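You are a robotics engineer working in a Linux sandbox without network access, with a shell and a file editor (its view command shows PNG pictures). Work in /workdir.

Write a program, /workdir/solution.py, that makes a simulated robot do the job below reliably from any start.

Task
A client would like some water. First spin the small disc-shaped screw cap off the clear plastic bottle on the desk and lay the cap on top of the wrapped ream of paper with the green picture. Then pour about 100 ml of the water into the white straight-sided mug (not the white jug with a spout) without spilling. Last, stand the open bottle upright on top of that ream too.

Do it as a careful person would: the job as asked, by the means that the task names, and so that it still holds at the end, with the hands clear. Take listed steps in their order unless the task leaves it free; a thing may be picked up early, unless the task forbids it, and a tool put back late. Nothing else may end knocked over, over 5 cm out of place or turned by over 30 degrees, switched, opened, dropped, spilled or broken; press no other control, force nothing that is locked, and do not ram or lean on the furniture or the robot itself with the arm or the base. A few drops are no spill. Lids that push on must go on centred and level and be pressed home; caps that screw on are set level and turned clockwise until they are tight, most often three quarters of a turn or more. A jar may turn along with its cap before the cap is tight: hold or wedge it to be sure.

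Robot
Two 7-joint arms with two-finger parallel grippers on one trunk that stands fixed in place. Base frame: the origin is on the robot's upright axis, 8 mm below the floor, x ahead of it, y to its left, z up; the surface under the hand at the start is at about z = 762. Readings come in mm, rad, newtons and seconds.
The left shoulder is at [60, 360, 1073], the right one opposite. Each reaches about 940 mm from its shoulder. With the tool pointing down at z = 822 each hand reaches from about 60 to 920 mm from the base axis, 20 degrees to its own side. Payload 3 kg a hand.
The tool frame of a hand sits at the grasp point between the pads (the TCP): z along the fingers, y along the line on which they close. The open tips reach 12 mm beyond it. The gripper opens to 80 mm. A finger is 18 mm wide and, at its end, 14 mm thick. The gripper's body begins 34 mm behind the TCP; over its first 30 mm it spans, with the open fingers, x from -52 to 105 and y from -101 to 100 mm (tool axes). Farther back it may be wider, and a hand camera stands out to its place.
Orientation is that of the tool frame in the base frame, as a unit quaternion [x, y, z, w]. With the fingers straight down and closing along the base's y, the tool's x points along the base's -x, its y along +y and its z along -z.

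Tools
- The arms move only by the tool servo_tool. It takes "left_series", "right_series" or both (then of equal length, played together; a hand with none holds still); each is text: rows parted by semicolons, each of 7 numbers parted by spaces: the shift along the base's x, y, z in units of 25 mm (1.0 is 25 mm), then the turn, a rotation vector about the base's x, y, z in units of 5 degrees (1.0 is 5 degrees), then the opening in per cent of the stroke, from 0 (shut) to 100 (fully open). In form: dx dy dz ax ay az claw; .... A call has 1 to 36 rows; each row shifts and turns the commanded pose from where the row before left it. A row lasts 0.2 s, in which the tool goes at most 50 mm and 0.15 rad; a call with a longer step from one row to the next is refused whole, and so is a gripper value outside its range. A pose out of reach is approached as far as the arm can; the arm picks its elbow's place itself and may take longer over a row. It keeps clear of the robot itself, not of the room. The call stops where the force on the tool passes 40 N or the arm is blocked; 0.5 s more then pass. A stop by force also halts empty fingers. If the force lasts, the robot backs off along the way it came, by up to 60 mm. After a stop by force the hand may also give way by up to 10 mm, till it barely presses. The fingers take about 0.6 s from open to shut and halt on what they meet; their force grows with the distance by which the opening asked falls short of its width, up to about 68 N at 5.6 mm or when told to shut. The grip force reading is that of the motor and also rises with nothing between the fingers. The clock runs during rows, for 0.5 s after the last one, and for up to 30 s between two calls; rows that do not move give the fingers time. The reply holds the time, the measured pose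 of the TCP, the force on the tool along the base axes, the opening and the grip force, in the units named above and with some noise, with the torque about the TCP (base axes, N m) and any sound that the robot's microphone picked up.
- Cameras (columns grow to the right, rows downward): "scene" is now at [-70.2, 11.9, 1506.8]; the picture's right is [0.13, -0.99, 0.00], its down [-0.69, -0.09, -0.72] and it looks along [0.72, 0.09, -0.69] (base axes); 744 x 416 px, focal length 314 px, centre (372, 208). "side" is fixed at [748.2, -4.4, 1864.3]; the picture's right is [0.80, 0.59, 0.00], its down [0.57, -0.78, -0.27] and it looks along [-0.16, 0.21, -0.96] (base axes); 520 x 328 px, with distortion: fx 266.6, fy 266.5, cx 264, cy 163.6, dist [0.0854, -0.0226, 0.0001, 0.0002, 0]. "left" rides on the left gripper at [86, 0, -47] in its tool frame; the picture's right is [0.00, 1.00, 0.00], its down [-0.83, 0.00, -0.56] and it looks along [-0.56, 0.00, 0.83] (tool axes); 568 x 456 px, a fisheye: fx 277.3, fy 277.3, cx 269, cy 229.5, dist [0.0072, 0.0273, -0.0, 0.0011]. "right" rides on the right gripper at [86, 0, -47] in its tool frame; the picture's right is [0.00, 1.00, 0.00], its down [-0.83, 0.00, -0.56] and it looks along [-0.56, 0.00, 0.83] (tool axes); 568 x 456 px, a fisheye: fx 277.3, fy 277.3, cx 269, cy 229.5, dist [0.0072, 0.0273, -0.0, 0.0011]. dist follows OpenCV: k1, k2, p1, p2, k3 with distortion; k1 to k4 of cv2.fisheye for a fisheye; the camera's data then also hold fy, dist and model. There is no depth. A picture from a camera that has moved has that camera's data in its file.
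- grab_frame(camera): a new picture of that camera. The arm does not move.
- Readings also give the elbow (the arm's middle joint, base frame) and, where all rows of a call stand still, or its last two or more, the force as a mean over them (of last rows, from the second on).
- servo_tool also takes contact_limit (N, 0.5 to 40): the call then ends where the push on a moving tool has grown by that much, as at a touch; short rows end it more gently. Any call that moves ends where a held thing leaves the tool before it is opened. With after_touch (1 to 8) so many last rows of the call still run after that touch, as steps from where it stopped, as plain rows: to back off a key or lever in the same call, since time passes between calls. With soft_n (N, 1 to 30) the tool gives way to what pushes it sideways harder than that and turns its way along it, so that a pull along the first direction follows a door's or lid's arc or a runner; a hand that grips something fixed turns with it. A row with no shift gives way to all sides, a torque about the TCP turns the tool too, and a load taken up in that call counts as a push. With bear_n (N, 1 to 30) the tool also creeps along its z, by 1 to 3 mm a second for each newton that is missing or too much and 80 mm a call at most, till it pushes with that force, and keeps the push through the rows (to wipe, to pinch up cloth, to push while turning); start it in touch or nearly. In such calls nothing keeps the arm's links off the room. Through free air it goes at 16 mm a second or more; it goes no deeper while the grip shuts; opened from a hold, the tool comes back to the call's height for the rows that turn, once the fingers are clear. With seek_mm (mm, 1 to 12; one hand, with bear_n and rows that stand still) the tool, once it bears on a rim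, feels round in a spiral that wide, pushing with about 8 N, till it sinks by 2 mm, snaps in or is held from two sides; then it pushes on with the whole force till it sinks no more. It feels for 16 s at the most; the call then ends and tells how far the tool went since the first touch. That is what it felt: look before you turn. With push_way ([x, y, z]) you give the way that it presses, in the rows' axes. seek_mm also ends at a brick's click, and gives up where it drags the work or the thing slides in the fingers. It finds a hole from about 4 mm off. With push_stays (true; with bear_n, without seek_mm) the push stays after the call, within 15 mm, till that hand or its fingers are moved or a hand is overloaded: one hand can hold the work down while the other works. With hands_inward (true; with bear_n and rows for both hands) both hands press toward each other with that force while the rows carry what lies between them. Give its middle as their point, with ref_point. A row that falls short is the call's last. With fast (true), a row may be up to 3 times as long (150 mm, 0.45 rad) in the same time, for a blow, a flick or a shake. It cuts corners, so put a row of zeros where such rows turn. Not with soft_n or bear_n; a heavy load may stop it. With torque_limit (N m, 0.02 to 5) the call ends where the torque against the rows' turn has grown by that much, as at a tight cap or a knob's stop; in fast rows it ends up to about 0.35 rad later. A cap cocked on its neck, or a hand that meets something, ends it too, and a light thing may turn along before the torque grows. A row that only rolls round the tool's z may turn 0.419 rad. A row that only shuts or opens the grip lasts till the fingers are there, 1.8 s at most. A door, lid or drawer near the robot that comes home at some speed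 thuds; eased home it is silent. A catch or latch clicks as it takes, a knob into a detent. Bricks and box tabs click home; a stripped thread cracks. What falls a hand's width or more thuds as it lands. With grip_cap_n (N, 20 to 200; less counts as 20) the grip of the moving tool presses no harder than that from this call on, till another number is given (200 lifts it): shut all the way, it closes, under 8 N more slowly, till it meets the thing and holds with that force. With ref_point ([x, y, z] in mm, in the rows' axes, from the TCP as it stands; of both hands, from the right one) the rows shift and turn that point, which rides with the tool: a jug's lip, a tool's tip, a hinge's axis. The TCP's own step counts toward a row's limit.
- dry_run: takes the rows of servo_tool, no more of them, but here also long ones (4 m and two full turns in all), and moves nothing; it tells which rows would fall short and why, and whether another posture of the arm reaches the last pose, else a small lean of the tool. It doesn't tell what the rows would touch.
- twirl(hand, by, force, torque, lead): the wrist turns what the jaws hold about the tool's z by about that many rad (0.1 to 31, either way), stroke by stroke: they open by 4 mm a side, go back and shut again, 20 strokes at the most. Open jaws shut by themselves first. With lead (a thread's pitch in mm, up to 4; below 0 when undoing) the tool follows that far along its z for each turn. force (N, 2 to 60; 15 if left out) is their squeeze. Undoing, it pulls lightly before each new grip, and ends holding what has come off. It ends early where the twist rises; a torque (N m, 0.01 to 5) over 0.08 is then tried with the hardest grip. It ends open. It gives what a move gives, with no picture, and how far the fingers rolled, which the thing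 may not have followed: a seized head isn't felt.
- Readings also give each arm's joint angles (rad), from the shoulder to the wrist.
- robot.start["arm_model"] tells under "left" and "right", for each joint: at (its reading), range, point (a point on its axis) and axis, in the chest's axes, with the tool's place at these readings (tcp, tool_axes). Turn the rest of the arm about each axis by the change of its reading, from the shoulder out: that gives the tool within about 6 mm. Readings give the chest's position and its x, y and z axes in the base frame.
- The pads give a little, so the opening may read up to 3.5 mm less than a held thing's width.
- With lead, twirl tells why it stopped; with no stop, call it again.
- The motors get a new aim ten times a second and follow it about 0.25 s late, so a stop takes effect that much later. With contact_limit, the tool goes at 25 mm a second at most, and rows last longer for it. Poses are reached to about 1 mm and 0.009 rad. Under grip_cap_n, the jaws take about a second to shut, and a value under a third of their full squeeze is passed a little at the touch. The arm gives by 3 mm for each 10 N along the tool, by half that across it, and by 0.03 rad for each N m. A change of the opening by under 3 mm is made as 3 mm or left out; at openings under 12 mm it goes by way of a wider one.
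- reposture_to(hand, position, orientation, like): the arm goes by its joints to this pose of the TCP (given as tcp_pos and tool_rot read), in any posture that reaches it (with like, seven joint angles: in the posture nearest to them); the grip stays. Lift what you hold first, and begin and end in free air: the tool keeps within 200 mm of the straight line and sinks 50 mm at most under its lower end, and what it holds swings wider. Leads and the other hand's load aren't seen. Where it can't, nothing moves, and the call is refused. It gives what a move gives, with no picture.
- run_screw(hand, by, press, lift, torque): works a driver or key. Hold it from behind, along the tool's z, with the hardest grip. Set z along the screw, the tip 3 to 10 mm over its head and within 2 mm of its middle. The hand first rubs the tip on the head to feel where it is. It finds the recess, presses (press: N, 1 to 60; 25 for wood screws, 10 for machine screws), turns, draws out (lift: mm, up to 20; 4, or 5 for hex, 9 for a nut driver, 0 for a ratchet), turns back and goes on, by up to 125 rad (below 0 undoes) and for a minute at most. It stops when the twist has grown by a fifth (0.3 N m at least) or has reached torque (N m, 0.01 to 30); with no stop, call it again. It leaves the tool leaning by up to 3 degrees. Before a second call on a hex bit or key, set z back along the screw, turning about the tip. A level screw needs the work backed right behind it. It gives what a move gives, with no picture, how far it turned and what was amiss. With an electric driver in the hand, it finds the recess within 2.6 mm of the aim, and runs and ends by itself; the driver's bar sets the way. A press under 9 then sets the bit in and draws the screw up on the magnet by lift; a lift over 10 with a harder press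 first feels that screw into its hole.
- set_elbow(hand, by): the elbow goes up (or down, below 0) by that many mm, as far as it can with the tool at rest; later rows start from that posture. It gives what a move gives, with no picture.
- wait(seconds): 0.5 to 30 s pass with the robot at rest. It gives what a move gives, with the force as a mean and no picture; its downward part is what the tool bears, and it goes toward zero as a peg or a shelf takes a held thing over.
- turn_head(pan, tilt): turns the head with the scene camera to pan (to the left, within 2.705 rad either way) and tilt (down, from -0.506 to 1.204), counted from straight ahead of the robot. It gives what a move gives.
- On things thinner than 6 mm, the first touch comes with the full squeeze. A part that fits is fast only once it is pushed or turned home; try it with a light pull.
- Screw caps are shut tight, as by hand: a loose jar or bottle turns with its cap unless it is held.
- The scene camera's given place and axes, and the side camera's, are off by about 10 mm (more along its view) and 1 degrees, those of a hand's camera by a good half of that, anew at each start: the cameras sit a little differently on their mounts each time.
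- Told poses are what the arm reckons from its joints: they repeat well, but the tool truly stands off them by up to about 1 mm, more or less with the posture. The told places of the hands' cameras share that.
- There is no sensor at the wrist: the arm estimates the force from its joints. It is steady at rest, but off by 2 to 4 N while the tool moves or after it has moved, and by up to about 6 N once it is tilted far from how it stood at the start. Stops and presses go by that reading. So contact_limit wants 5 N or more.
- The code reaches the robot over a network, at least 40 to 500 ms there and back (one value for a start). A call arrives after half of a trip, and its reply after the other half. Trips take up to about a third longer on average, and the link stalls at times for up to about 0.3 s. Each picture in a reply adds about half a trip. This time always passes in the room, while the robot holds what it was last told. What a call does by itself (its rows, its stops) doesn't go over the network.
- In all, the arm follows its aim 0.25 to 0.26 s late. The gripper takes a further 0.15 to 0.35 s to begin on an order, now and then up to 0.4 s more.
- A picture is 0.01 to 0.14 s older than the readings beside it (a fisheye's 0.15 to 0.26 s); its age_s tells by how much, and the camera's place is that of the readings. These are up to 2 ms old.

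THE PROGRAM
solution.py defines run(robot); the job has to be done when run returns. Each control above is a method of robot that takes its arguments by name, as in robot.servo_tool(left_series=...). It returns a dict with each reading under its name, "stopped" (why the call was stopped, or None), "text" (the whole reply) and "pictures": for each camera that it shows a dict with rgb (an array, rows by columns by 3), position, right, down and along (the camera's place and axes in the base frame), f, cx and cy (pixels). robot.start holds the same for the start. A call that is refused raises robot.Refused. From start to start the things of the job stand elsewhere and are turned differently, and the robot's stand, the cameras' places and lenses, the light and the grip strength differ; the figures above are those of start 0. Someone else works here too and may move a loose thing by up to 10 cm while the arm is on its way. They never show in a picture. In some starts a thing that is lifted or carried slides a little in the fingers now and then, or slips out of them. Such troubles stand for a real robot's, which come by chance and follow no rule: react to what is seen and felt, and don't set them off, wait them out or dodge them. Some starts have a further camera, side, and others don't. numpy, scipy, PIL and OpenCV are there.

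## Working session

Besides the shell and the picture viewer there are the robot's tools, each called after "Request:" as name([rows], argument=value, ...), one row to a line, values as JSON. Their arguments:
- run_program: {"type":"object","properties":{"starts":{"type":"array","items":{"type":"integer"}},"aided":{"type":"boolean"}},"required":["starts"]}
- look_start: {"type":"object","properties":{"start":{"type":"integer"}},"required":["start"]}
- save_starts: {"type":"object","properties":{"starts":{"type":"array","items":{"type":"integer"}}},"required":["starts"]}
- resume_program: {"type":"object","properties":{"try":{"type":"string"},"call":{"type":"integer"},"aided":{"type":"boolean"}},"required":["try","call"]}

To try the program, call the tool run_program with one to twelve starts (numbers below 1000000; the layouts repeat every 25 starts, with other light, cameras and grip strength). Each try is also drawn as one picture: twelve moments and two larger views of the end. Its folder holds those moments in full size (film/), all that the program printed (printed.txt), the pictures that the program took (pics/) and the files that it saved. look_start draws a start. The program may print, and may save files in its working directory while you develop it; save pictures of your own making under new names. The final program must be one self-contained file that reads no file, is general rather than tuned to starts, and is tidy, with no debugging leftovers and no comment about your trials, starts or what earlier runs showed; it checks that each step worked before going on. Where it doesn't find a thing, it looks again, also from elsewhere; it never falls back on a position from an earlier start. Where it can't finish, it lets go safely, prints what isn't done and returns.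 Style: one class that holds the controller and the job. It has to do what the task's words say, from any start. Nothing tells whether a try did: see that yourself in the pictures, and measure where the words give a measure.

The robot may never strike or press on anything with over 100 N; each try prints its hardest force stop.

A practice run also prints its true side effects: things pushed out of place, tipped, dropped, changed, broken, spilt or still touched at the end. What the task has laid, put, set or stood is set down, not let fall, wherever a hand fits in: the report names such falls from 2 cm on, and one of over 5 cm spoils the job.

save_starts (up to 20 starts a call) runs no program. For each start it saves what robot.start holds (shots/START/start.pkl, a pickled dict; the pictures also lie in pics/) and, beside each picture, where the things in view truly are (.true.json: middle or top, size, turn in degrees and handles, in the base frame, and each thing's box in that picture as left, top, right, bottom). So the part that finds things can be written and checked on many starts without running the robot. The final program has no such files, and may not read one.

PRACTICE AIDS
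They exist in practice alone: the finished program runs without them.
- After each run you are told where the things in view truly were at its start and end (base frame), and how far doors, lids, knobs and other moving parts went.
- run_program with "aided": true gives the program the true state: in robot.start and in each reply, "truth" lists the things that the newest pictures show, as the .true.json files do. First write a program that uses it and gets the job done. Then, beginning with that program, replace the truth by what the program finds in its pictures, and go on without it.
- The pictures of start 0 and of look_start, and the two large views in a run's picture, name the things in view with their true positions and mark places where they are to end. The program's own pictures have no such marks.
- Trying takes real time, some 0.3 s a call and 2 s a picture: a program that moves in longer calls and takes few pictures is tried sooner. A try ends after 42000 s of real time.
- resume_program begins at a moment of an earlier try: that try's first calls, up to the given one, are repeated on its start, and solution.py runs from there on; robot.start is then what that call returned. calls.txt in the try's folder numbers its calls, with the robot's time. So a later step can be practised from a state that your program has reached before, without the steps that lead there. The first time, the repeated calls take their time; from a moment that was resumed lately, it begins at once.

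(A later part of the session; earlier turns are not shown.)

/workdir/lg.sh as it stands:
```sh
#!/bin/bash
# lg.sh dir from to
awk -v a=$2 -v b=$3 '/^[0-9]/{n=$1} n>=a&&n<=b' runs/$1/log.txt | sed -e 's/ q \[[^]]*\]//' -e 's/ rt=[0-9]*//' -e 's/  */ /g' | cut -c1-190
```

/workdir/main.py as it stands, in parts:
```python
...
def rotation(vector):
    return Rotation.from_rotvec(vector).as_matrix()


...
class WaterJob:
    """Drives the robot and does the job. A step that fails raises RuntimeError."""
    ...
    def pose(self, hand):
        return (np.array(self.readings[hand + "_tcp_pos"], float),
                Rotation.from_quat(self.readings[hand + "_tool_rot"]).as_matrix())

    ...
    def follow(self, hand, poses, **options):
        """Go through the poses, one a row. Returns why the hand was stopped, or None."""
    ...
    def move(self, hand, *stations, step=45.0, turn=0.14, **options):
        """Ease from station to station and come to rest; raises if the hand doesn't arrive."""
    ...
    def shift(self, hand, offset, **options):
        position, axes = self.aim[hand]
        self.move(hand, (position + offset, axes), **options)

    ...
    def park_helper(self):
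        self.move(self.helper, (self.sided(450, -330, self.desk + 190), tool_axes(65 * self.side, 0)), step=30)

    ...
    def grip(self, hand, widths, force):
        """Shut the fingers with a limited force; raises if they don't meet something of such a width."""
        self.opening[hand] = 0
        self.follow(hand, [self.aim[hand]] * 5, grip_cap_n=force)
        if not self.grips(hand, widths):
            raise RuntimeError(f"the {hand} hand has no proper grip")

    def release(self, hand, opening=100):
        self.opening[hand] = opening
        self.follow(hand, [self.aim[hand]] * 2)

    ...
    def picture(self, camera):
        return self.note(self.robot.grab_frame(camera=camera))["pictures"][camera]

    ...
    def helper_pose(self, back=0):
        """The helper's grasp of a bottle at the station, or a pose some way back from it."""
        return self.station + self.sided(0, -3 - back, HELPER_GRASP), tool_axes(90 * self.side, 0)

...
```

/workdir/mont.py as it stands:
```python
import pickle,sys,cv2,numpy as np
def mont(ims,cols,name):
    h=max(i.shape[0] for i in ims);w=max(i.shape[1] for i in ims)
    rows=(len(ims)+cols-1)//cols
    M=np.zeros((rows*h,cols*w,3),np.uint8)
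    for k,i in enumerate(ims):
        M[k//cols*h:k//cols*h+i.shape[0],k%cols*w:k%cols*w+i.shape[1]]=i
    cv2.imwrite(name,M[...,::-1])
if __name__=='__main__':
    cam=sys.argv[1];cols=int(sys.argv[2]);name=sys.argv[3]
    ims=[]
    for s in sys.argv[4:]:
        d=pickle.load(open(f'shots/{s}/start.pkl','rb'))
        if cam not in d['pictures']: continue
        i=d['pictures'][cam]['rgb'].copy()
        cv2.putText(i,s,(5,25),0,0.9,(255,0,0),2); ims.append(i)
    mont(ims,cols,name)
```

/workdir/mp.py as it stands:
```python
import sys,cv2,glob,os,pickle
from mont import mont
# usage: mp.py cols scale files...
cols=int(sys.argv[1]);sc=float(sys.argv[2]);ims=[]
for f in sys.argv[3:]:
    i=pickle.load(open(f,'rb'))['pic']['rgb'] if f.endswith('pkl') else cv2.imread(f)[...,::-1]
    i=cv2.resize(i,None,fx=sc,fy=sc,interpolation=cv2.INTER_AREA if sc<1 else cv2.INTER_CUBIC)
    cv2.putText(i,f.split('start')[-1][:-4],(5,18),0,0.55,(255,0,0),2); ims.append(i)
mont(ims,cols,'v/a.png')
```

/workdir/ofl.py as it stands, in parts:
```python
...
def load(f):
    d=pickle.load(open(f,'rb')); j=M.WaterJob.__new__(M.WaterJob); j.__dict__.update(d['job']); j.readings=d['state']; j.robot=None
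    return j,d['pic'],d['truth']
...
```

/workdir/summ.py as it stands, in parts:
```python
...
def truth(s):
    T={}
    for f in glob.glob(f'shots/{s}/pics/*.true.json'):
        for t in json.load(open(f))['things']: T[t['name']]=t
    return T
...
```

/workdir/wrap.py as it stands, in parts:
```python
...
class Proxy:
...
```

View /workdir/runs/018_start4/film.png

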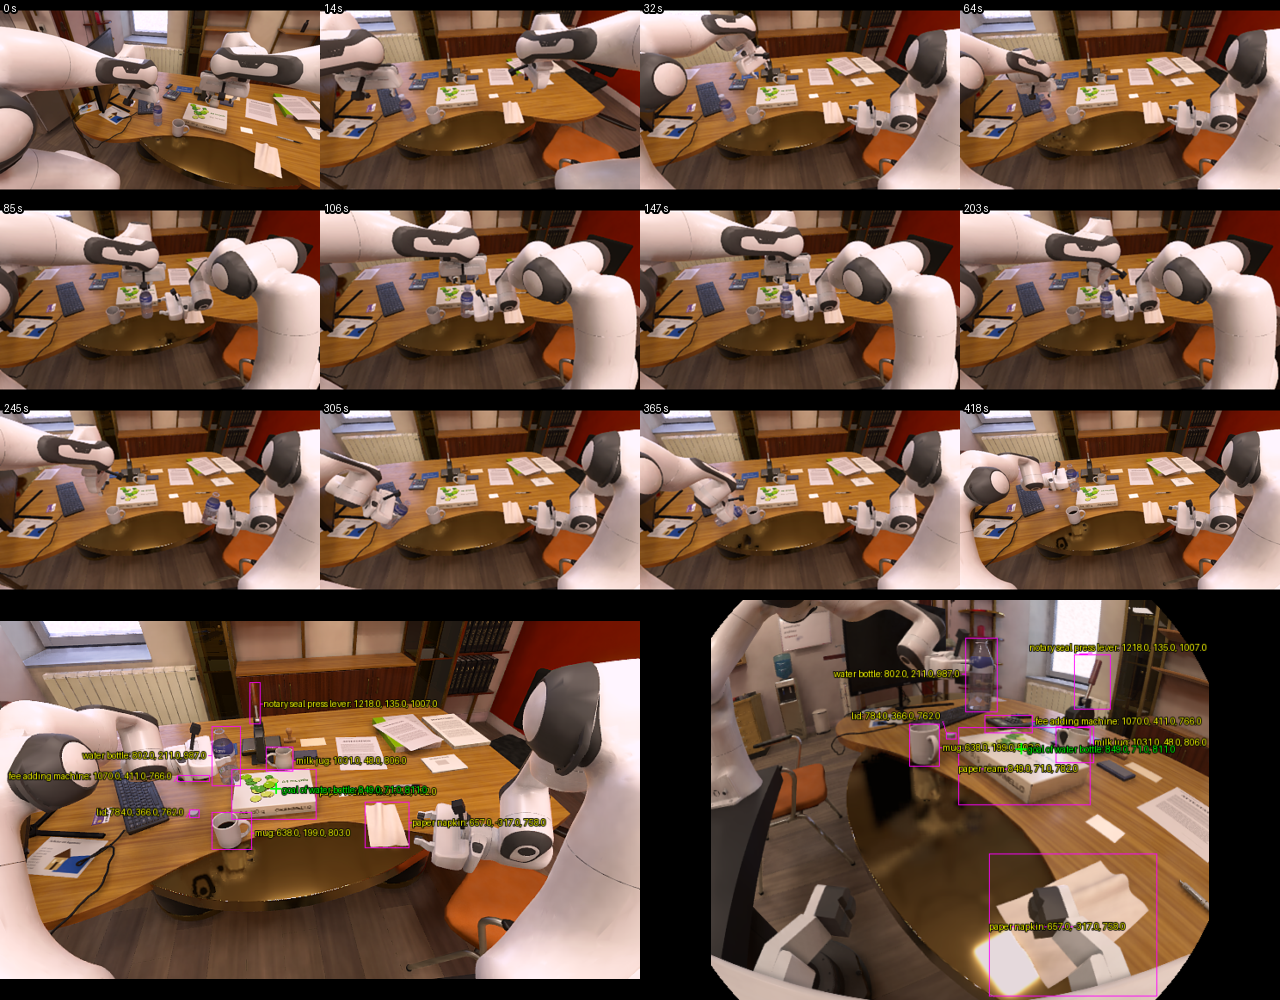

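```bash
cd /workdir && echo == 4; ./lg.sh 018_start4 92 146 | grep -E "fit|PRINT|pic|stand_b|measure" | grep -v "dry every" | cut -c1-140 | tail -42; echo == 11; ./lg.sh 018_start11 32 78 | grep -v "dry every\|lay_cap\|find_ream" | cut -c1-150; echo == 14;  ./lg.sh 018_start14 80 104 | grep -E "fit|PRINT|pic|dash|measure" | cut -c1-130
```

```text
== 4
95 pour t=301.4 pic 21 bottle=[486.0, 362.0, 1009.0]/51 lid=[805.0, 172.0, 814.0]/0
98 pour t=304.7 pic 22 bottle=[526.0, 362.0, 949.0]/51 lid=[805.0, 172.0, 814.0]/0
 fit find_mug 0.68 [635.51 218.99 758.26] d [-0.78 -0.74 1.01]
100 pour t=309.2 pic 23 bottle=[580.0, 317.0, 885.0]/67 lid=[805.0, 172.0, 814.0]/0
 fit measure_hold 0.33 [66.8 -1.12 3.92 -0.01] d [-0.2 -1.12 0.92 -0.01]
 fit inspect_mug 0.69 [635.78 217.78 756.18] d [ 0.27 -1.21 -2.08]
 measure_mug_content 111.6
104 pour t=319.4 pic 24 bottle=[579.0, 316.0, 884.0]/66 lid=[805.0, 172.0, 814.0]/0
 fit measure_hold 0.31 [67.09 -2.19 2.12 0. ] d [ 0.29 -2.19 -1.8 0.01]
 fit measure_hold 0.31 [67.09 -2.32 2. 0.01] d [ 0.29 -2.32 -1.92 0.01]
PRINT Trouble in 'levelpour': the bottle is not seen in the hand.
109 level t=336.1 pic 25 bottle=[540.0, 5.0, 1036.0]/1 lid=[805.0, 172.0, 814.0]/0
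114 pour t=346.9 pic 26 bottle=[485.0, 365.0, 1011.0]/49 lid=[805.0, 172.0, 814.0]/0
117 pour t=350.1 pic 27 bottle=[524.0, 366.0, 950.0]/49 lid=[805.0, 172.0, 814.0]/0
 fit find_mug 0.66 [635.12 219.15 758.23] d [ 0.34 -0.63 0.98]
119 pour t=354.7 pic 28 bottle=[579.0, 320.0, 888.0]/65 lid=[805.0, 172.0, 814.0]/0
 fit measure_hold 0.47 [66.44 0.01 -3.34 0.01] d [-0.36 0.01 -7.26 0.02]
 fit inspect_mug 0.70 [635.81 218.3 757.78] d [ 0.69 -0.85 -0.45]
 measure_mug_content 161.9
123 pour t=364.8 pic 29 bottle=[581.0, 317.0, 883.0]/66 lid=[805.0, 172.0, 814.0]/0
 fit measure_hold 0.45 [66.4 0.37 -3.01 0.01] d [-0.04 0.37 0.33 -0. ]
 fit inspect_mug 0.68 [635.52 218.14 757.73] d [-0.29 -0.16 -0.05]
 measure_mug_content 211.5
PRINT Poured about 100 ml.
128 level t=381.6 pic 30 bottle=[541.0, -1.0, 1037.0]/1 lid=[805.0, 172.0, 814.0]/0
132 stand_bottle t=391.0 l [ 632.5 180.6 1120.2] F [-0.2, 2.3, -2.4] w 64.5 39.9 
133 stand_bottle t=391.0 pic 31 bottle=[629.0, 194.0, 1106.0]/40 lid=[805.0, 172.0, 814.0]/0
135 stand_bottle t=394.3 l [ 672.3 180.6 1059.8] F [0.3, 1.8, -2.0] w 64.5 40.0 
136 stand_bottle t=394.3 pic 32 bottle=[669.0, 194.0, 1046.0]/40 lid=[805.0, 172.0, 814.0]/0
138 stand_bottle t=398.8 l [808. 160.2 981.6] F [0.4, 2.1, -1.5] w 64.5 40.6 
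139 stand_bottle t=398.8 pic 33 bottle=[805.0, 171.0, 965.0]/30 lid=[805.0, 172.0, 814.0]/0
 fit measure_hold 0.56 [66.1 0.65 -2.99 0.01] d [-0.3 0.65 0.02 -0. ]
140 stand_bottle t=404.3 l [827.3 91.7 968.4] F [0.1, 3.8, -2.9] w 64.5 40.8 
141 stand_bottle t=406.3 l [827.4 91.5 937.3] F [2.5, 4.4, -2.3] w 64.5 40.6 
142 stand_bottle t=410.1 l [827.7 91.8 926.7] F [1.4, 4.1, 0.2] w 64.5 40.9 STOP stopped in row 15 (left hand): the force on the tool change
143 stand_bottle t=411.9 l [827.8 91.9 926.6] F [1.7, 4.1, -0.4] w 79.4 0.2 
144 stand_bottle t=414.8 l [806.1 168.2 926.6] F [2.3, 3.5, -0.6] w 79.6 0.9 
145 stand_bottle t=414.8 pic 34 bottle=[813.0, 172.0, 907.0]/0 lid=[788.0, 214.0, 814.0]/0
 fit stand_bottle 0.31 [845.67 66.84 816.29] d [ 19.67 -27.16 7.04]
146 stand_bottle t=418.0 l [ 795.1 207.1 1006.6] F [0.9, 3.8, -2.8] w 79.6 0.6 
PRINT The job is done.
== 11
32 pass_to_helper t=81.8 r [539.5 -2.8 943.7] F [0.1, -2.5, -3.3] w 56.7 25.2 
33 unscrew_cap t=83.5 l [ 540.1 1.1 1082.3] F [1.7, 0.2, 0.0] w 80.1 0.1 
34 unscrew_cap t=85.5 l [ 539.8 1.1 1129.4] F [1.3, 0.4, -0.1] w 80.1 0.0 
35 unscrew_cap t=90.1 l [ 539.8 21.1 1129.1] F [2.5, -0.1, 1.2] w 80.1 0.0 
36 unscrew_cap t=90.1 pic 10 bottle=[540.0, 0.0, 984.0]/0 lid=[540.0, 1.0, 1080.0]/0
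37 unscrew_cap t=95.1 l [ 519.9 0.7 1129.4] F [0.9, 0.5, 1.8] w 80.1 0.0 
38 unscrew_cap t=95.1 pic 11 bottle=[540.0, 0.0, 984.0]/0 lid=[540.0, 1.0, 1080.0]/0
 fit unscrew_cap 0.54 [540.2 0.47 885.06] d [0.2 0.47 0.81]
39 unscrew_cap t=99.1 l [ 539.8 0.7 1087. ] F [2.8, 1.2, -0.1] w 80.1 0.0 
40 unscrew_cap t=102.8 l [ 540.1 0.7 1087. ] F [2.9, 1.3, 0.0] w 30.4 39.9 
41 unscrew_cap t=149.9 twirl ['fingers rolled: -7.33', 'strokes: 5', 'stopped: it has come off its thread and is still held']
42 unscrew_cap t=152.3 l [ 538.5 -4. 1135.7] F [1.4, -1.3, -0.6] w 30.4 39.4 
43 unscrew_cap t=156.3 l [ 538.7 -4.1 1136.1] F [1.0, 1.0, -0.8] w 30.4 39.6 
58 take_from_helper t=184.0 l [ 732.4 26.4 1024.7] F [3.7, 0.2, -0.9] w 80.1 0.0 
59 take_from_helper t=189.2 l [ 559.7 200.3 1080.4] F [3.3, 0.0, -1.1] w 80.1 0.0 
60 take_from_helper t=190.4 l [ 559.7 200.3 1080.3] F [3.3, 0.1, -1.0] w 80.1 0.1 
61 take_from_helper t=195.0 l [ 539.5 120. 1009.8] F [4.6, 1.9, 0.3] w 80.1 0.0 
62 take_from_helper t=199.5 r [539.8 -2.4 943.4] F [1.2, -5.3, -3.9] w 64.5 33.2 
63 take_from_helper t=199.5 pic 16 bottle=[540.0, -4.0, 983.0]/0 lid=[733.0, 26.0, 810.0]/0
64 take_from_helper t=201.8 l [ 539.2 62. 1033.9] F [5.0, 2.7, 0.5] w 80.1 0.1 
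65 take_from_helper t=201.8 pic 17 bottle=[540.0, -4.0, 983.0]/0 lid=[733.0, 26.0, 810.0]/0
 fit grasp_open_bottle 0.54 [539.32 -4.43 883.93] d [-0.89 -4.9 -1.13]
66 take_from_helper t=207.1 l [ 539. -1.1 1001.7] F [4.5, 1.2, 2.0] w 80.1 0.0 
67 take_from_helper t=208.8 r [539.8 -2.4 943. ] F [1.2, -4.3, -3.7] w 64.7 21.1 
68 take_from_helper t=211.8 l [ 539.3 -1. 1002.1] F [4.7, 1.5, 2.4] w 65.0 20.0 
69 take_from_helper t=213.3 r [536.3 -0.5 943.5] F [-7.2, -3.2, -7.2] w 79.0 0.1 
70 take_from_helper t=215.1 l [ 542.1 0.3 1002.2] F [13.6, 2.2, 1.4] w 65.0 39.3 
71 take_from_helper t=216.3 r [536.1 -0.5 943.3] F [-8.0, -3.3, -7.7] w 79.0 0.0 
72 take_from_helper t=218.2 r [531. -25.4 945.5] F [0.1, -3.5, -6.1] w 79.8 0.0 STOP stopped in row 6 (right hand): the force on the tool passed its l
PRINT Trouble in 'take from helper': the right hand did not arrive: stopped in row 6 (right hand): the force on the tool passed its limit at 43 N (the
73 take_from_helper t=219.3 r [530.8 -25.1 945.7] F [-0.7, -3.6, -3.1] w 79.6 0.1 
74 take_from_helper t=221.1 l [ 537.3 -17.1 1004.2] F [5.8, 3.0, -2.4] w 64.5 36.1 
75 take_from_helper t=222.3 r [530.7 -25.3 945.8] F [-0.9, -4.0, -2.6] w 79.6 0.0 
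76 take_from_helper t=224.4 r [527.7 -69.6 947.2] F [-2.1, -7.0, -9.0] w 79.8 0.0 STOP stopped in row 7 (left hand): the force on the tool passed its 
PRINT Trouble in 'take from helper': the right hand did not arrive: stopped in row 7 (left hand): the force on the tool passed its limit at 79 N (the 
77 take_from_helper t=225.7 r [527.5 -68.7 948.1] F [-1.8, -17.4, -7.4] w 80.1 0.9 
78 take_from_helper t=226.8 l [ 535.5 -24.8 1007.4] F [6.1, 4.1, 2.5] w 8.3 0.0 STOP stopped in row 1 (left hand): the held thing left the tool; the c
PRINT Trouble in 'take from helper': the left hand has no proper grip.
PRINT Not done: pour 100 ml into the mug; stand the bottle on the ream.
== 14
83 pour t=210.8 pic 19 bottle=[493.0, 344.0, 1009.0]/43 lid=[792.0, 155.0, 819.0]/0
86 pour t=212.8 pic 20 bottle=[533.0, 344.0, 948.0]/43 lid=[792.0, 155.0, 819.0]/0
 fit find_mug 0.83 [638.91 193.55 759.75] d [ 1.29 -1.86 -1. ]
88 pour t=216.5 pic 21 bottle=[586.0, 297.0, 883.0]/59 lid=[792.0, 155.0, 819.0]/0
 fit measure_hold 0.52 [61.53 -0.29 -3.94 0.13] d [-5.47 -0.29 -6.94 0.13]
 fit inspect_mug 0.77 [638.55 193.72 760.2 ] d [-0.36 0.17 0.45]
 measure_mug_content 115.4
 pour_dash -81.06137563192004 94
92 pour t=225.7 pic 22 bottle=[586.0, 294.0, 887.0]/62 lid=[792.0, 155.0, 819.0]/0
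 fit measure_hold 0.40 [61.09 -0.37 -9.3 0.22] d [-0.44 -0.37 -5.36 0.09]
 fit inspect_mug 0.74 [638.81 193.58 760.35] d [ 0.26 -0.14 0.15]
 measure_mug_content 133.5
 pour_dash -81.06137563192004 101.98769557650704
96 pour t=234.8 pic 23 bottle=[586.0, 296.0, 889.0]/67 lid=[792.0, 155.0, 819.0]/0
 fit measure_hold 0.42 [61.26 -0.41 -9.7 0.21] d [ 0.17 -0.41 -0.4 -0.01]
 fit inspect_mug 0.80 [638.73 193.73 761. ] d [-0.08 0.15 0.65]
 measure_mug_content 269.0
PRINT Poured about 154 ml.
101 level t=249.2 pic 24 bottle=[539.0, 1.0, 1041.0]/1 lid=[792.0, 155.0, 819.0]/0
```

```bash
cd /workdir && for s in 4 11 14; do echo == $s; grep -E "^[0-9]+ .* w [56]" runs/018_start$s/log.txt | sed -E 's/^([0-9]+) ([a-z_]+) t=([0-9.]+) rt=[0-9]+ ([lr]) .* w ([0-9.]+) ([0-9.]+).*/\1\4:\5\/\6/' | tr '\n' ' '; echo; done; cat > solution.py <<'E'
import sys; sys.path.insert(0,'/workdir')
import pickle
def run(robot):
    s=robot.start; print(s['right_grip_width'],s['right_finger_force'],s['left_grip_width']); print(s['text'][-400:])
    robot.grab_frame(camera='right')
E
python3 mp.py 3 1.0 runs/018_start4/f024* runs/018_start4/f028* runs/018_start4/f034* runs/018_start11/f016* runs/018_start4/f030* runs/018_start4/f020*
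```

```text
== 4
32r:57.2/27.1 56r:57.0/25.6 67l:56.3/0.1 74r:57.0/25.4 79r:57.2/22.1 80l:57.4/17.8 82l:56.1/35.7 86l:56.1/36.2 87l:56.1/35.8 94l:56.1/35.8 97l:56.1/35.6 99l:56.1/35.3 101l:56.1/35.9 102l:56.1/35.4 103l:56.1/35.7 105l:56.1/35.3 106l:61.6/41.7 113l:64.5/39.9 116l:64.2/39.1 118l:64.0/37.5 120l:64.0/37.6 121l:64.0/38.1 122l:64.2/38.6 124l:64.2/39.7 125l:64.2/39.7 132l:64.5/39.9 135l:64.5/40.0 138l:64.5/40.6 140l:64.5/40.8 141l:64.5/40.6 142l:64.5/40.9 
== 11
32r:56.7/25.2 44r:64.5/33.2 55l:56.4/0.1 62r:64.5/33.2 67r:64.7/21.1 68l:65.0/20.0 70l:65.0/39.3 74l:64.5/36.1 
== 14
32r:57.7/26.2 44r:57.7/25.4 55l:56.3/0.1 62r:57.7/26.3 67r:59.1/17.4 68l:58.8/16.4 70l:56.8/36.3 74l:56.8/36.4 75l:56.8/36.9 82l:56.8/36.3 85l:56.8/36.2 87l:56.8/35.6 89l:56.8/36.6 90l:56.8/36.2 91l:56.8/36.5 93l:56.8/36.2 94l:56.6/35.7 95l:56.6/34.5 97l:56.6/35.0 98l:56.6/34.8 105l:56.6/35.0 108l:56.6/35.8 111l:56.6/35.0 113l:56.6/34.7 114l:56.6/34.9 115l:56.6/35.6 
```

View /workdir/v/a.png

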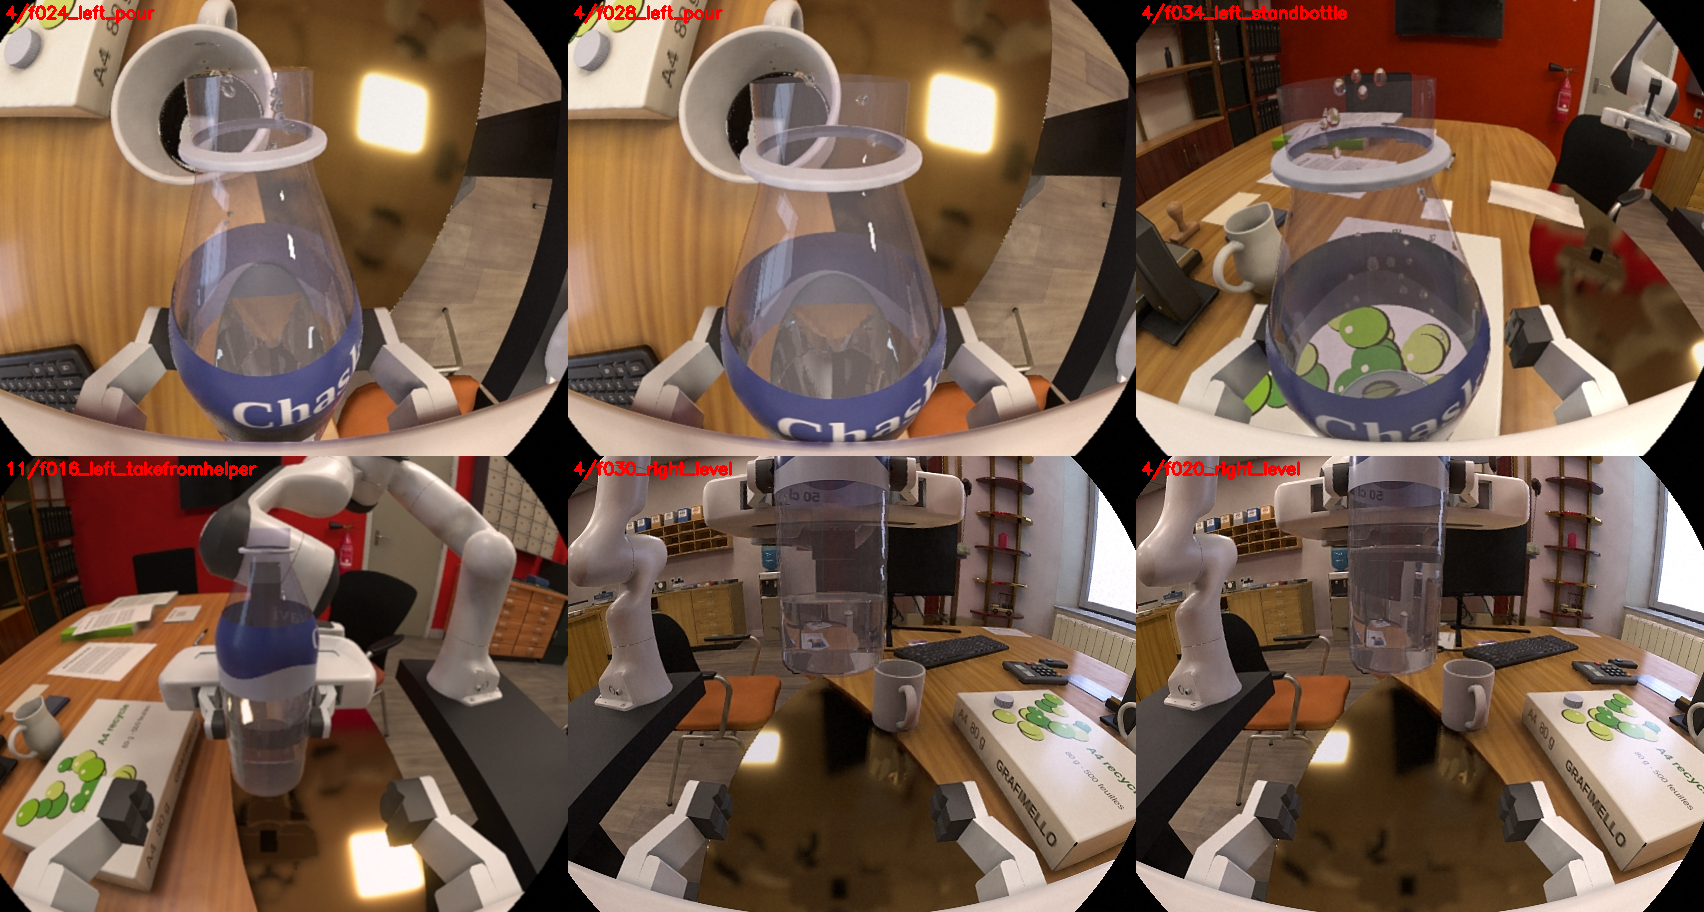

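Request:
resume_program(try="018_start11", call=68, aided=true)

```text
start 11: the program ran to its end; ended at 212 s after 1 calls; force stops 0; side effects: water bottle is still touched; picture: runs/019_start11/film.png
truly, at the start (base frame, mm): water bottle middle [515.0, 277.0, 851.0], turned -92.0 degrees; paper ream middle [774.0, -67.0, 778.0], turned -93.0 degrees; mug middle [748.0, 174.0, 799.0], turned 25.0 degrees; lid middle [515.0, 277.0, 947.0], turned -92.0 degrees; computer monitor power key middle [494.0, 581.0, 902.0], slid to -0.0 (shut 0.0, open 2.0)
truly, at the end (base frame, mm): water bottle middle [540.0, -4.0, 983.0], turned -66.0 degrees; paper ream middle [774.0, -67.0, 778.0], turned -93.0 degrees; mug middle [748.0, 174.0, 799.0], turned 25.0 degrees; lid middle [733.0, 26.0, 810.0], turned 150.0 degrees
truly, parts that move: computer monitor power key slides from 0 (shut) to 2 (open) mm: -0 at the start, -0 to -0 on the way, -0 at the end; notary seal press lever turns from 0 (shut) to 52 (open) degrees: -0 at the start, -0 to -0 on the way, -0 at the end; fee adding machine four key slides from 0 (shut) to 2 (open) mm: -0 at the start, -0 to -0 on the way, -0 at the end; fee adding machine seven key slides from 0 (shut) to 2 (open) mm: -0 at the start, -0 to -0 on the way, -0 at the end; fee adding machine eight key slides from 0 (shut) to 2 (open) mm: -0 at the start, -0 to -0 on the way, -0 at the end; fee adding machine six key slides from 0 (shut) to 2 (open) mm: -0 at the start, -0 to -0 on the way, -0 at the end; fee adding machine clear key slides from 0 (shut) to 2 (open) mm: -0 at the start, -0 to -0 on the way, -0 at the end; fee adding machine zero key slides from 0 (shut) to 2 (open) mm: -0 at the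 start, -0 to -0 on the way, -0 at the end
64.7 20.9 65.0
 -4.05, -3.69]
right_ft_torque: [0.66, -0.26, 0.23]
right_grip_width: 64.7
right_finger_force: 20.9
right_joint angles: [2.391, -1.0, -1.944, 2.196, 1.326, 0.679, 0.468]
right_elbow: [318.9, -496.0, 1219.1]
left joints allow a turn about the tool's z of: [4.189, -1.396]
chest position: [0.0, -0.1, 1073.0]
chest axes: [[1.0, 0.0, 0.0], [0.0, 1.0, 0.0], [0.0, 0.0, 1.0]]
head pan, tilt: [-0.101, 0.7]
```

```bash
cd /workdir && cat >> wrap.py <<'E'

def restore(robot,pkl,**over):
    """a job object with the state saved beside a picture, at the robot's present pose"""
    p=Proxy(robot); j=M.WaterJob(p); p.job=j; j.__dict__.update(pickle.load(open(pkl,'rb'))['job'])
    j.aim={h:j.pose(h) for h in('left','right')}; j.opening={h:100 if j.readings[h+'_grip_width']>75 else 0 for h in('left','right')}
    j.__dict__.update(over); return j,p
def tell(j,p,h,*a):
    S=j.readings; T=p.truth['water bottle']; print(*a,'w',S[h+'_grip_width'],'f',S[h+'_finger_force'],'F',S[h+'_contact_force'],'b',T['centre'],T['tilt'],T['yaw'])
E
cat > solution.py <<'E'
import sys; sys.path.insert(0,'/workdir')
from wrap import *
def run(robot):
    j,p=restore(robot,'/workdir/runs/018_start11/f009_left_passtohelper.pkl'); h='right'
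    for z in (0,50):
        j.shift(h,z*M.UP)
        for seq in ((66,62.5,59,55.5),(65,61.5,58),(64,60.5,57,53.5)):
            for mm in seq:
                j.opening[h]=mm/.8; j.follow(h,[j.aim[h]]*5,grip_cap_n=40); S=j.readings; print(z,mm,S[h+'_grip_width'],S[h+'_finger_force'],end=' | ')
            print(); j.release(h)
E
```

```text
(no output)
```

Request:
resume_program(try="018_start11", call=31, aided=true)

```text
start 11: the program ran to its end; ended at 134 s after 30 calls; force stops 0; side effects: water bottle/cap is still touched; picture: runs/020_start11/film.png
truly, at the start (base frame, mm): water bottle middle [515.0, 277.0, 851.0], turned -92.0 degrees; paper ream middle [774.0, -67.0, 778.0], turned -93.0 degrees; mug middle [748.0, 174.0, 799.0], turned 25.0 degrees; lid middle [515.0, 277.0, 947.0], turned -92.0 degrees; computer monitor power key middle [494.0, 581.0, 902.0], slid to -0.0 (shut 0.0, open 2.0)
truly, at the end (base frame, mm): water bottle middle [540.0, 1.0, 984.0], turned -81.0 degrees; paper ream middle [774.0, -67.0, 778.0], turned -93.0 degrees; mug middle [748.0, 174.0, 799.0], turned 25.0 degrees; lid middle [540.0, 1.0, 1080.0], turned -81.0 degrees
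truly, parts that move: computer monitor power key slides from 0 (shut) to 2 (open) mm: -0 at the start, -0 to -0 on the way, -0 at the end
0 66 65.0 0.6 | 0 62.5 62.7 3.0 | 0 59 59.3 11.0 | 0 55.5 57.2 20.9 | 
0 65 65.0 0.3 | 0 61.5 61.6 4.5 | 0 58 58.0 0.8 | 
0 64 64.0 2.0 | 0 60.5 60.1 8.2 | 0 57 58.2 15.1 | 0 53.5 56.4 28.3 | 
50 66 65.0 0.1 | 50 62.5 62.4 3.5 | 50 59 55.4 42.4 | 50 55.5 57.5 20.0 | 
50 65 65.0 0.1 | 50 61.5 61.1 5.3 | 50 58 59.0 12.5 | 
50 64 63.7 1.3 | 50 60.5 60.6 6.6 | 50 57 58.2 15.2 | 50 53.5 56.4 28.4 |
```

```bash
cd /workdir && cat > solution.py <<'E'
import sys; sys.path.insert(0,'/workdir')
from wrap import *
def run(robot):
    j,p=restore(robot,'/workdir/runs/018_start11/f017_left_takefromhelper.pkl'); h='right'
    def st(*a): S=j.readings; print(*a,'R',S['right_tcp_pos'],S['right_grip_width'],S['right_contact_force'],'L',S['left_grip_width'],S['left_contact_force'])
    def go(d,rot=(0,0,0),n=3):
        P,A=j.aim[h]; r=j.follow(h,[(P+np.array(d)*min(1,(i+1)/n),M.rotation(np.radians(rot)*min(1,(i+1)/n))@A) for i in range(n+2)]); st(d,rot,'STOP' if r else '')
    j.release(h); st('open'); j.grip('left',M.BOTTLE_WIDTHS,40); j.picture('right')
    go((-7,0,0)); go((-4,0,0)); go((11,0,0))
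    for _ in range(4): go((3,0,0))
    j.picture('right')
    go((-12,0,0)); go((0,0,-10)); go((0,0,10)); go((0,0,0),(15,0,0)); go((0,0,0),(-15,0,0)); go((0,0,0),(0,0,10)); go((0,0,0),(0,0,-20),5); go((0,0,0),(0,0,10)); j.picture('right')
E
```

```text
(no output)
```

Request:
resume_program(try="018_start11", call=68, aided=true)

```text
start 11: the program ran to its end; ended at 244 s after 20 calls; force stops 0; side effects: water bottle is still touched; picture: runs/021_start11/film.png
truly, at the start (base frame, mm): water bottle middle [515.0, 277.0, 851.0], turned -92.0 degrees; paper ream middle [774.0, -67.0, 778.0], turned -93.0 degrees; mug middle [748.0, 174.0, 799.0], turned 25.0 degrees; lid middle [515.0, 277.0, 947.0], turned -92.0 degrees; computer monitor power key middle [494.0, 581.0, 902.0], slid to -0.0 (shut 0.0, open 2.0)
truly, at the end (base frame, mm): water bottle middle [544.0, 0.0, 983.0], turned -74.0 degrees; paper ream middle [774.0, -67.0, 778.0], turned -93.0 degrees; mug middle [748.0, 174.0, 799.0], turned 25.0 degrees; lid middle [733.0, 26.0, 810.0], turned 150.0 degrees
truly, parts that move: computer monitor power key slides from 0 (shut) to 2 (open) mm: -0 at the start, -0 to -0 on the way, -0 at the end
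open R [536.2, -0.5, 943.5] 79.0 [-7.2, -3.2, -7.2] L 65.0 [12.8, 2.1, 0.8]
(-7, 0, 0) (0, 0, 0)  R [532.4, -1.4, 943.0] 79.6 [-0.6, -3.3, -7.8] L 65.0 [8.6, 2.3, 3.6]
(-4, 0, 0) (0, 0, 0)  R [530.3, -2.5, 943.5] 79.8 [5.2, -2.5, -9.8] L 64.7 [2.0, 1.3, 4.4]
(11, 0, 0) (0, 0, 0)  R [536.2, -0.1, 943.4] 79.3 [-9.9, -4.6, -7.4] L 65.0 [14.2, 0.6, 1.9]
(3, 0, 0) (0, 0, 0)  R [538.1, 0.1, 943.7] 78.8 [-13.8, -3.4, -7.5] L 65.0 [17.3, -0.4, 3.6]
(3, 0, 0) (0, 0, 0)  R [539.5, 0.8, 943.5] 78.5 [-17.2, -3.8, -6.2] L 65.0 [20.4, 1.4, -1.3]
(3, 0, 0) (0, 0, 0)  R [541.0, 1.3, 943.7] 78.5 [-20.3, -3.6, -5.9] L 65.0 [24.0, -1.2, 0.9]
(3, 0, 0) (0, 0, 0)  R [542.9, 1.8, 944.0] 78.3 [-24.8, -2.8, -6.1] L 65.0 [27.9, -0.2, 1.1]
(-12, 0, 0) (0, 0, 0)  R [536.6, 0.1, 943.6] 78.8 [-8.2, -2.4, -5.6] L 64.7 [13.7, 2.0, -0.1]
(0, 0, -10) (0, 0, 0)  R [536.0, 1.1, 938.1] 79.0 [-10.0, -3.4, 7.4] L 64.7 [15.9, 0.1, -4.2]
(0, 0, 10) (0, 0, 0)  R [536.3, -0.2, 943.7] 79.0 [-9.1, -1.9, -5.8] L 64.7 [15.4, 1.8, 1.2]
(0, 0, 0) (15, 0, 0)  R [534.6, 4.7, 945.0] 79.0 [-10.0, 9.0, -2.9] L 64.5 [13.7, -10.2, 1.1]
(0, 0, 0) (-15, 0, 0)  R [536.4, -1.7, 943.5] 79.0 [-9.3, -3.9, -6.8] L 64.0 [14.5, 1.8, 3.1]
(0, 0, 0) (0, 0, 10)  R [538.3, -2.6, 943.1] 79.0 [-7.9, -6.8, -7.4] L 64.2 [13.0, 3.7, 1.7]
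(0, 0, 0) (0, 0, -20)  R [536.0, -0.4, 943.1] 79.3 [-8.3, -1.3, -6.9] L 63.4 [15.4, 0.6, 3.1]
(0, 0, 0) (0, 0, 10)  R [537.1, -2.3, 943.1] 79.0 [-8.0, -6.7, -6.9] L 63.4 [13.8, 4.9, 3.3]
```

```bash
cd /workdir && python3 - <<'E'
import pickle,cv2,glob
from mont import mont
ims=[]
for f in sorted(glob.glob('runs/021_start11/f0*.pkl'))[:1]:
    i=pickle.load(open(f,'rb'))['pic']['rgb']; ims.append(cv2.resize(i[200:456,40:530],None,fx=2,fy=2,interpolation=cv2.INTER_CUBIC))
i=pickle.load(open('runs/018_start11/f017_left_takefromhelper.pkl','rb'))['pic']['rgb']; ims.append(cv2.resize(i[230:400,170:370],None,fx=3,fy=3,interpolation=cv2.INTER_CUBIC))
i=pickle.load(open('runs/018_start11/f016_left_takefromhelper.pkl','rb'))['pic']['rgb']; ims.append(cv2.resize(i[200:310,180:360],None,fx=5,fy=5,interpolation=cv2.INTER_CUBIC))
i=pickle.load(open('runs/018_start11/f009_left_passtohelper.pkl','rb'))['pic']['rgb']; ims.append(cv2.resize(i[100:240,130:330],None,fx=4,fy=4,interpolation=cv2.INTER_CUBIC))
mont(ims,2,'v/a.png')
E
```

```text
(no output)
```

View /workdir/v/a.png

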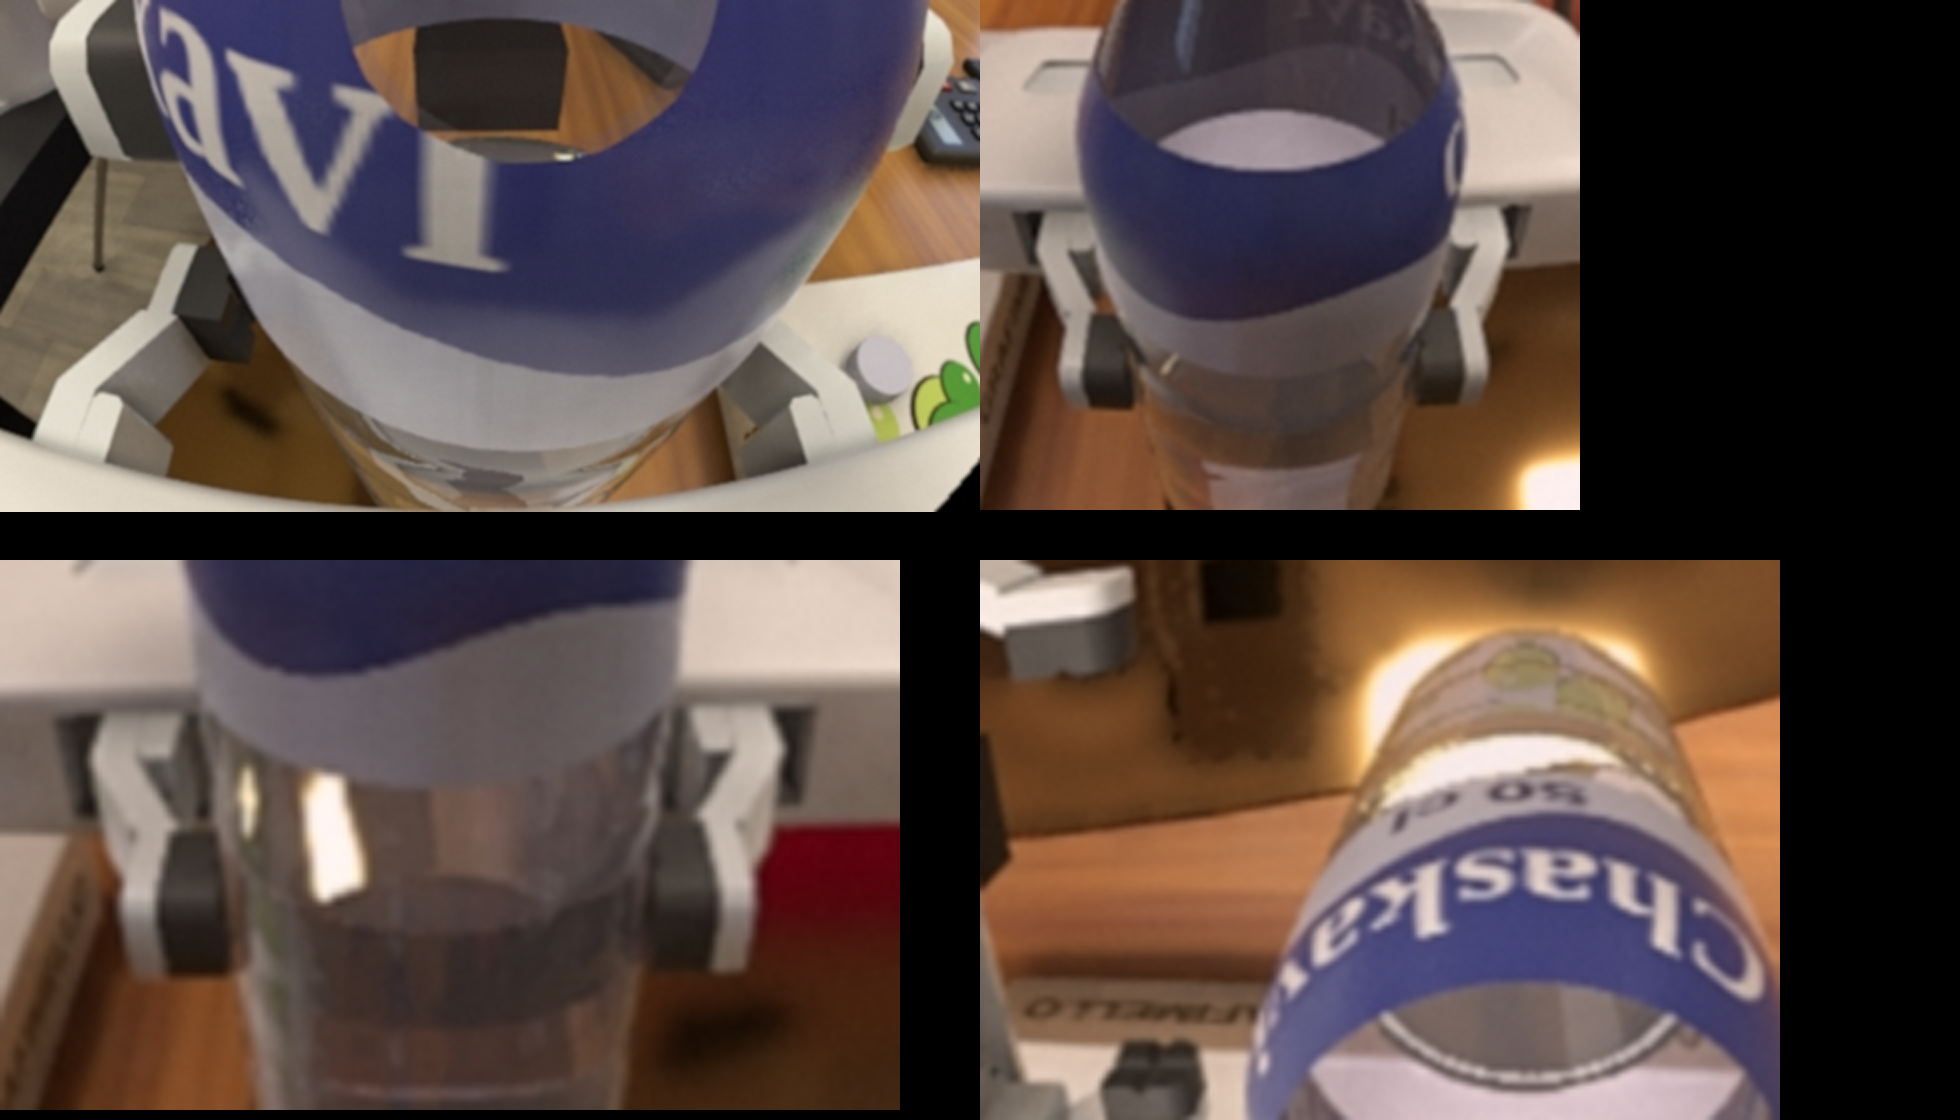

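```bash
cd /workdir && cat > solution.py <<'E'
import sys; sys.path.insert(0,'/workdir')
from wrap import *
def run(robot):
    j,p=restore(robot,'/workdir/runs/018_start11/f009_left_passtohelper.pkl'); h='right'
    P,A=j.aim[h]; y0=0.5
    for depth in (10,7,3,1,-1,-2.5,-4,-5.5,-7):
        j.move(h,(np.array([P[0],y0-depth,P[2]]),A)); S=j.readings; print(depth,S[h+'_contact_force'],end=' ')
        j.opening[h]=0; j.follow(h,[j.aim[h]]*8,grip_cap_n=30); S=j.readings; print('shut',S[h+'_grip_width'],S[h+'_finger_force'],S[h+'_contact_force'],S['left_grip_width'],end=' ')
        j.release(h); S=j.readings; print('open',S[h+'_grip_width'],S[h+'_contact_force'])
    j.picture('left'); tell(j,p,h)
E
```

```text
(no output)
```

Request:
resume_program(try="018_start11", call=31, aided=true)

```text
start 11: the program ran to its end; ended at 142 s after 28 calls; force stops 0; side effects: water bottle/cap is still touched; water bottle is still touched; picture: runs/022_start11/film.png
truly, at the start (base frame, mm): water bottle middle [515.0, 277.0, 851.0], turned -92.0 degrees; paper ream middle [774.0, -67.0, 778.0], turned -93.0 degrees; mug middle [748.0, 174.0, 799.0], turned 25.0 degrees; lid middle [515.0, 277.0, 947.0], turned -92.0 degrees; computer monitor power key middle [494.0, 581.0, 902.0], slid to -0.0 (shut 0.0, open 2.0)
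truly, at the end (base frame, mm): water bottle middle [540.0, 4.0, 984.0], turned -80.0 degrees; paper ream middle [774.0, -67.0, 778.0], turned -93.0 degrees; mug middle [748.0, 174.0, 799.0], turned 25.0 degrees; lid middle [540.0, 2.0, 1081.0], turned -80.0 degrees
truly, parts that move: computer monitor power key slides from 0 (shut) to 2 (open) mm: -0 at the start, -0 to -0 on the way, -0 at the end
10 [0.1, 0.2, -4.0] shut 56.4 26.3 [-0.8, 0.4, -3.8] 30.4 open 80.1 [0.2, 0.2, -3.8]
7 [0.0, -1.3, -4.2] shut 56.7 25.5 [-0.4, -1.0, -4.0] 30.4 open 79.6 [-0.1, -1.0, -4.0]
3 [0.3, -2.1, -4.4] shut 56.7 24.7 [0.2, -2.2, -4.4] 30.4 open 79.8 [0.4, -2.1, -4.5]
1 [0.5, -3.0, -3.6] shut 56.7 24.8 [0.2, -2.9, -3.6] 30.4 open 79.8 [0.4, -2.9, -4.3]
-1 [-0.5, -2.8, -3.6] shut 56.7 25.1 [-0.6, -2.8, -3.6] 30.4 open 79.8 [-0.4, -2.7, -3.6]
-2.5 [-0.6, -3.4, -3.5] shut 56.7 25.2 [0.4, -3.7, -4.1] 30.4 open 79.8 [0.5, -2.9, -4.0]
-4 [0.8, -5.1, -3.9] shut 56.7 25.7 [2.3, -4.3, -4.1] 30.4 open 79.8 [1.9, -5.3, -4.1]
-5.5 [2.8, -6.5, -4.2] shut 56.7 25.4 [1.8, -5.3, -3.9] 30.4 open 79.8 [1.8, -5.7, -5.6]
-7 [2.0, -6.9, -4.4] shut 56.7 24.2 [-0.5, -5.9, -4.1] 30.4 open 79.8 [0.3, -7.0, -5.8]
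w 79.8 f 0.1 F [0.3, -7.0, -5.8] b [540.0, 4.0, 984.0] 1 -80.0
```

```bash
cd /workdir && cat > slides.py <<'E'
import pickle,glob,sys,numpy as np
from scipy.spatial.transform import Rotation as R
np.set_printoptions(precision=0,suppress=True,linewidth=200)
n=0
for r in sorted(glob.glob(sys.argv[1])):
    prev={}; ev=[]; F=sorted(glob.glob(r+'/f0*.pkl')); n+=len(F)>12
    for f in F:
        d=pickle.load(open(f,'rb')); S=d['state']; T=d['truth']
        if not isinstance(T,dict): T={t['name']:t for t in T}
        if 'water bottle' not in T: continue
        for h in('left','right'):
            w=S[h+'_grip_width']
            if S[h+'_finger_force']<4 or w>75: prev.pop(h,None); continue
            k='lid' if w<40 else 'water bottle'; A=R.from_quat(S[h+'_tool_rot']).as_matrix(); x=(np.array(T[k]['centre'])-S[h+'_tcp_pos'])@A
            nom=prev.get(h) if h in prev else (np.array([0,0,2.5 if x[2]<5.5 else 8.5]) if w<40 else np.array([39.,0,3]) if x[0]>10 else np.array([-18.,0,3]))
            tilt=T[k]['tilt']-(np.degrees(np.arccos(min(1,A[2,0]))) if w>40 else 0)
            if np.linalg.norm(x-nom)>3.5 or abs(tilt)>2.5 and w>40 and not any(e[1]==h[0] and abs(e[5]-tilt)<2 for e in ev): ev.append((f.split('/')[-1][2:4],h[0],k[0],str(x-nom),w,round(tilt)))
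            prev[h]=x
    if ev: print(r[5:],*[' '.join(map(str,e))+';' for e in ev])
print(n)
E
python3 slides.py 'runs/0[01][0-9]_*'; cat > solution.py <<'E'
import sys; sys.path.insert(0,'/workdir')
from wrap import *
def run(robot):
    j,p=restore(robot,'/workdir/runs/018_start11/f011_left_unscrewcap.pkl'); h='right'
    j.grip(h,M.BOTTLE_WIDTHS,20); tell(j,p,h)
    for i in range(3):
        j.park_helper(); j.picture(h); tell(j,p,h,j.readings['time'],j.pose(h)[0])
        j.move(h,j.helper_pose(),step=30); j.picture(h); tell(j,p,h,j.readings['time'],j.pose(h)[0])
E
```

```text
006_start0 01 r w [-0. -0. -6.] 57.2 9; 02 r w [-2.  0. -5.] 56.3 17; 06 l w [ 4.  0. 14.] 55.0 17; 13 l w [ 9.  0. 14.] 52.4 -29; 15 l w [2. 1. 1.] 52.1 -32; 17 l w [ 0. -1.  0.] 52.1 -34; 19 l w [2. 0. 1.] 52.4 -38; 21 l w [ 4. -1.  2.] 52.1 -48; 23 l w [4. 1. 2.] 51.7 -57; 25 l w [ 3. -1.  0.] 51.7 -64; 31 l w [-8.  1. -2.] 51.3 -42;
011_start108 14 l w [   1.   88. -327.] 56.1 0;
011_start17 16 l w [-2.  3. -0.] 53.7 1; 19 l w [-3.  2.  1.] 53.6 2;
011_start5 11 l l [ 7. -0.  1.] 30.3 2;
015_start32 17 l w [-4.  0. -0.] 55.2 0;
015_start39 20 l w [-2. -0.  2.] 56.9 -4; 22 l w [-0. -0. -0.] 56.9 3;
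015_start58 17 l w [-4.  0.  0.] 57.0 0;
015_start83 10 l w [-0.  0.  1.] 57.8 3; 19 r w [ 0. -0. -0.] 57.0 -4; 22 r w [ 1. -0. -0.] 57.0 3;
017_start3 15 r w [-11.  -1.   0.] 56.2 0; 21 l w [0. 0. 2.] 55.0 -5; 22 l w [-1.  0.  2.] 55.0 -10;
017_start7 10 r l [135.  22.   2.] 0.0 20;
017_start8 10 l w [1. 2. 0.] 58.9 3; 12 l w [-1. -2. -3.] 56.6 1;
018_start11 12 r w [-0. -1. -4.] 64.5 -1;
018_start13 18 l w [-3.  0. -1.] 57.3 0;
018_start14 19 l w [-3.  0.  4.] 56.8 -7; 22 l w [-1. -0.  2.] 56.8 -11;
018_start4 10 r w [-2.  0. -4.] 57.0 5; 12 r w [1. 3. 3.] 57.2 5; 14 r w [-0. -1.  1.] 57.0 3; 20 l w [-0.  1. -0.] 56.1 3; 25 l w [-2. -2. -5.] 62.9 0;
018_start7 18 l w [-4.  1.  1.] 55.7 0;
018_start9 19 l w [-3.  0.  5.] 55.5 -5; 20 l w [ 1. -0.  2.] 55.5 -9; 25 l w [1. 0. 1.] 55.5 -14;
46
```

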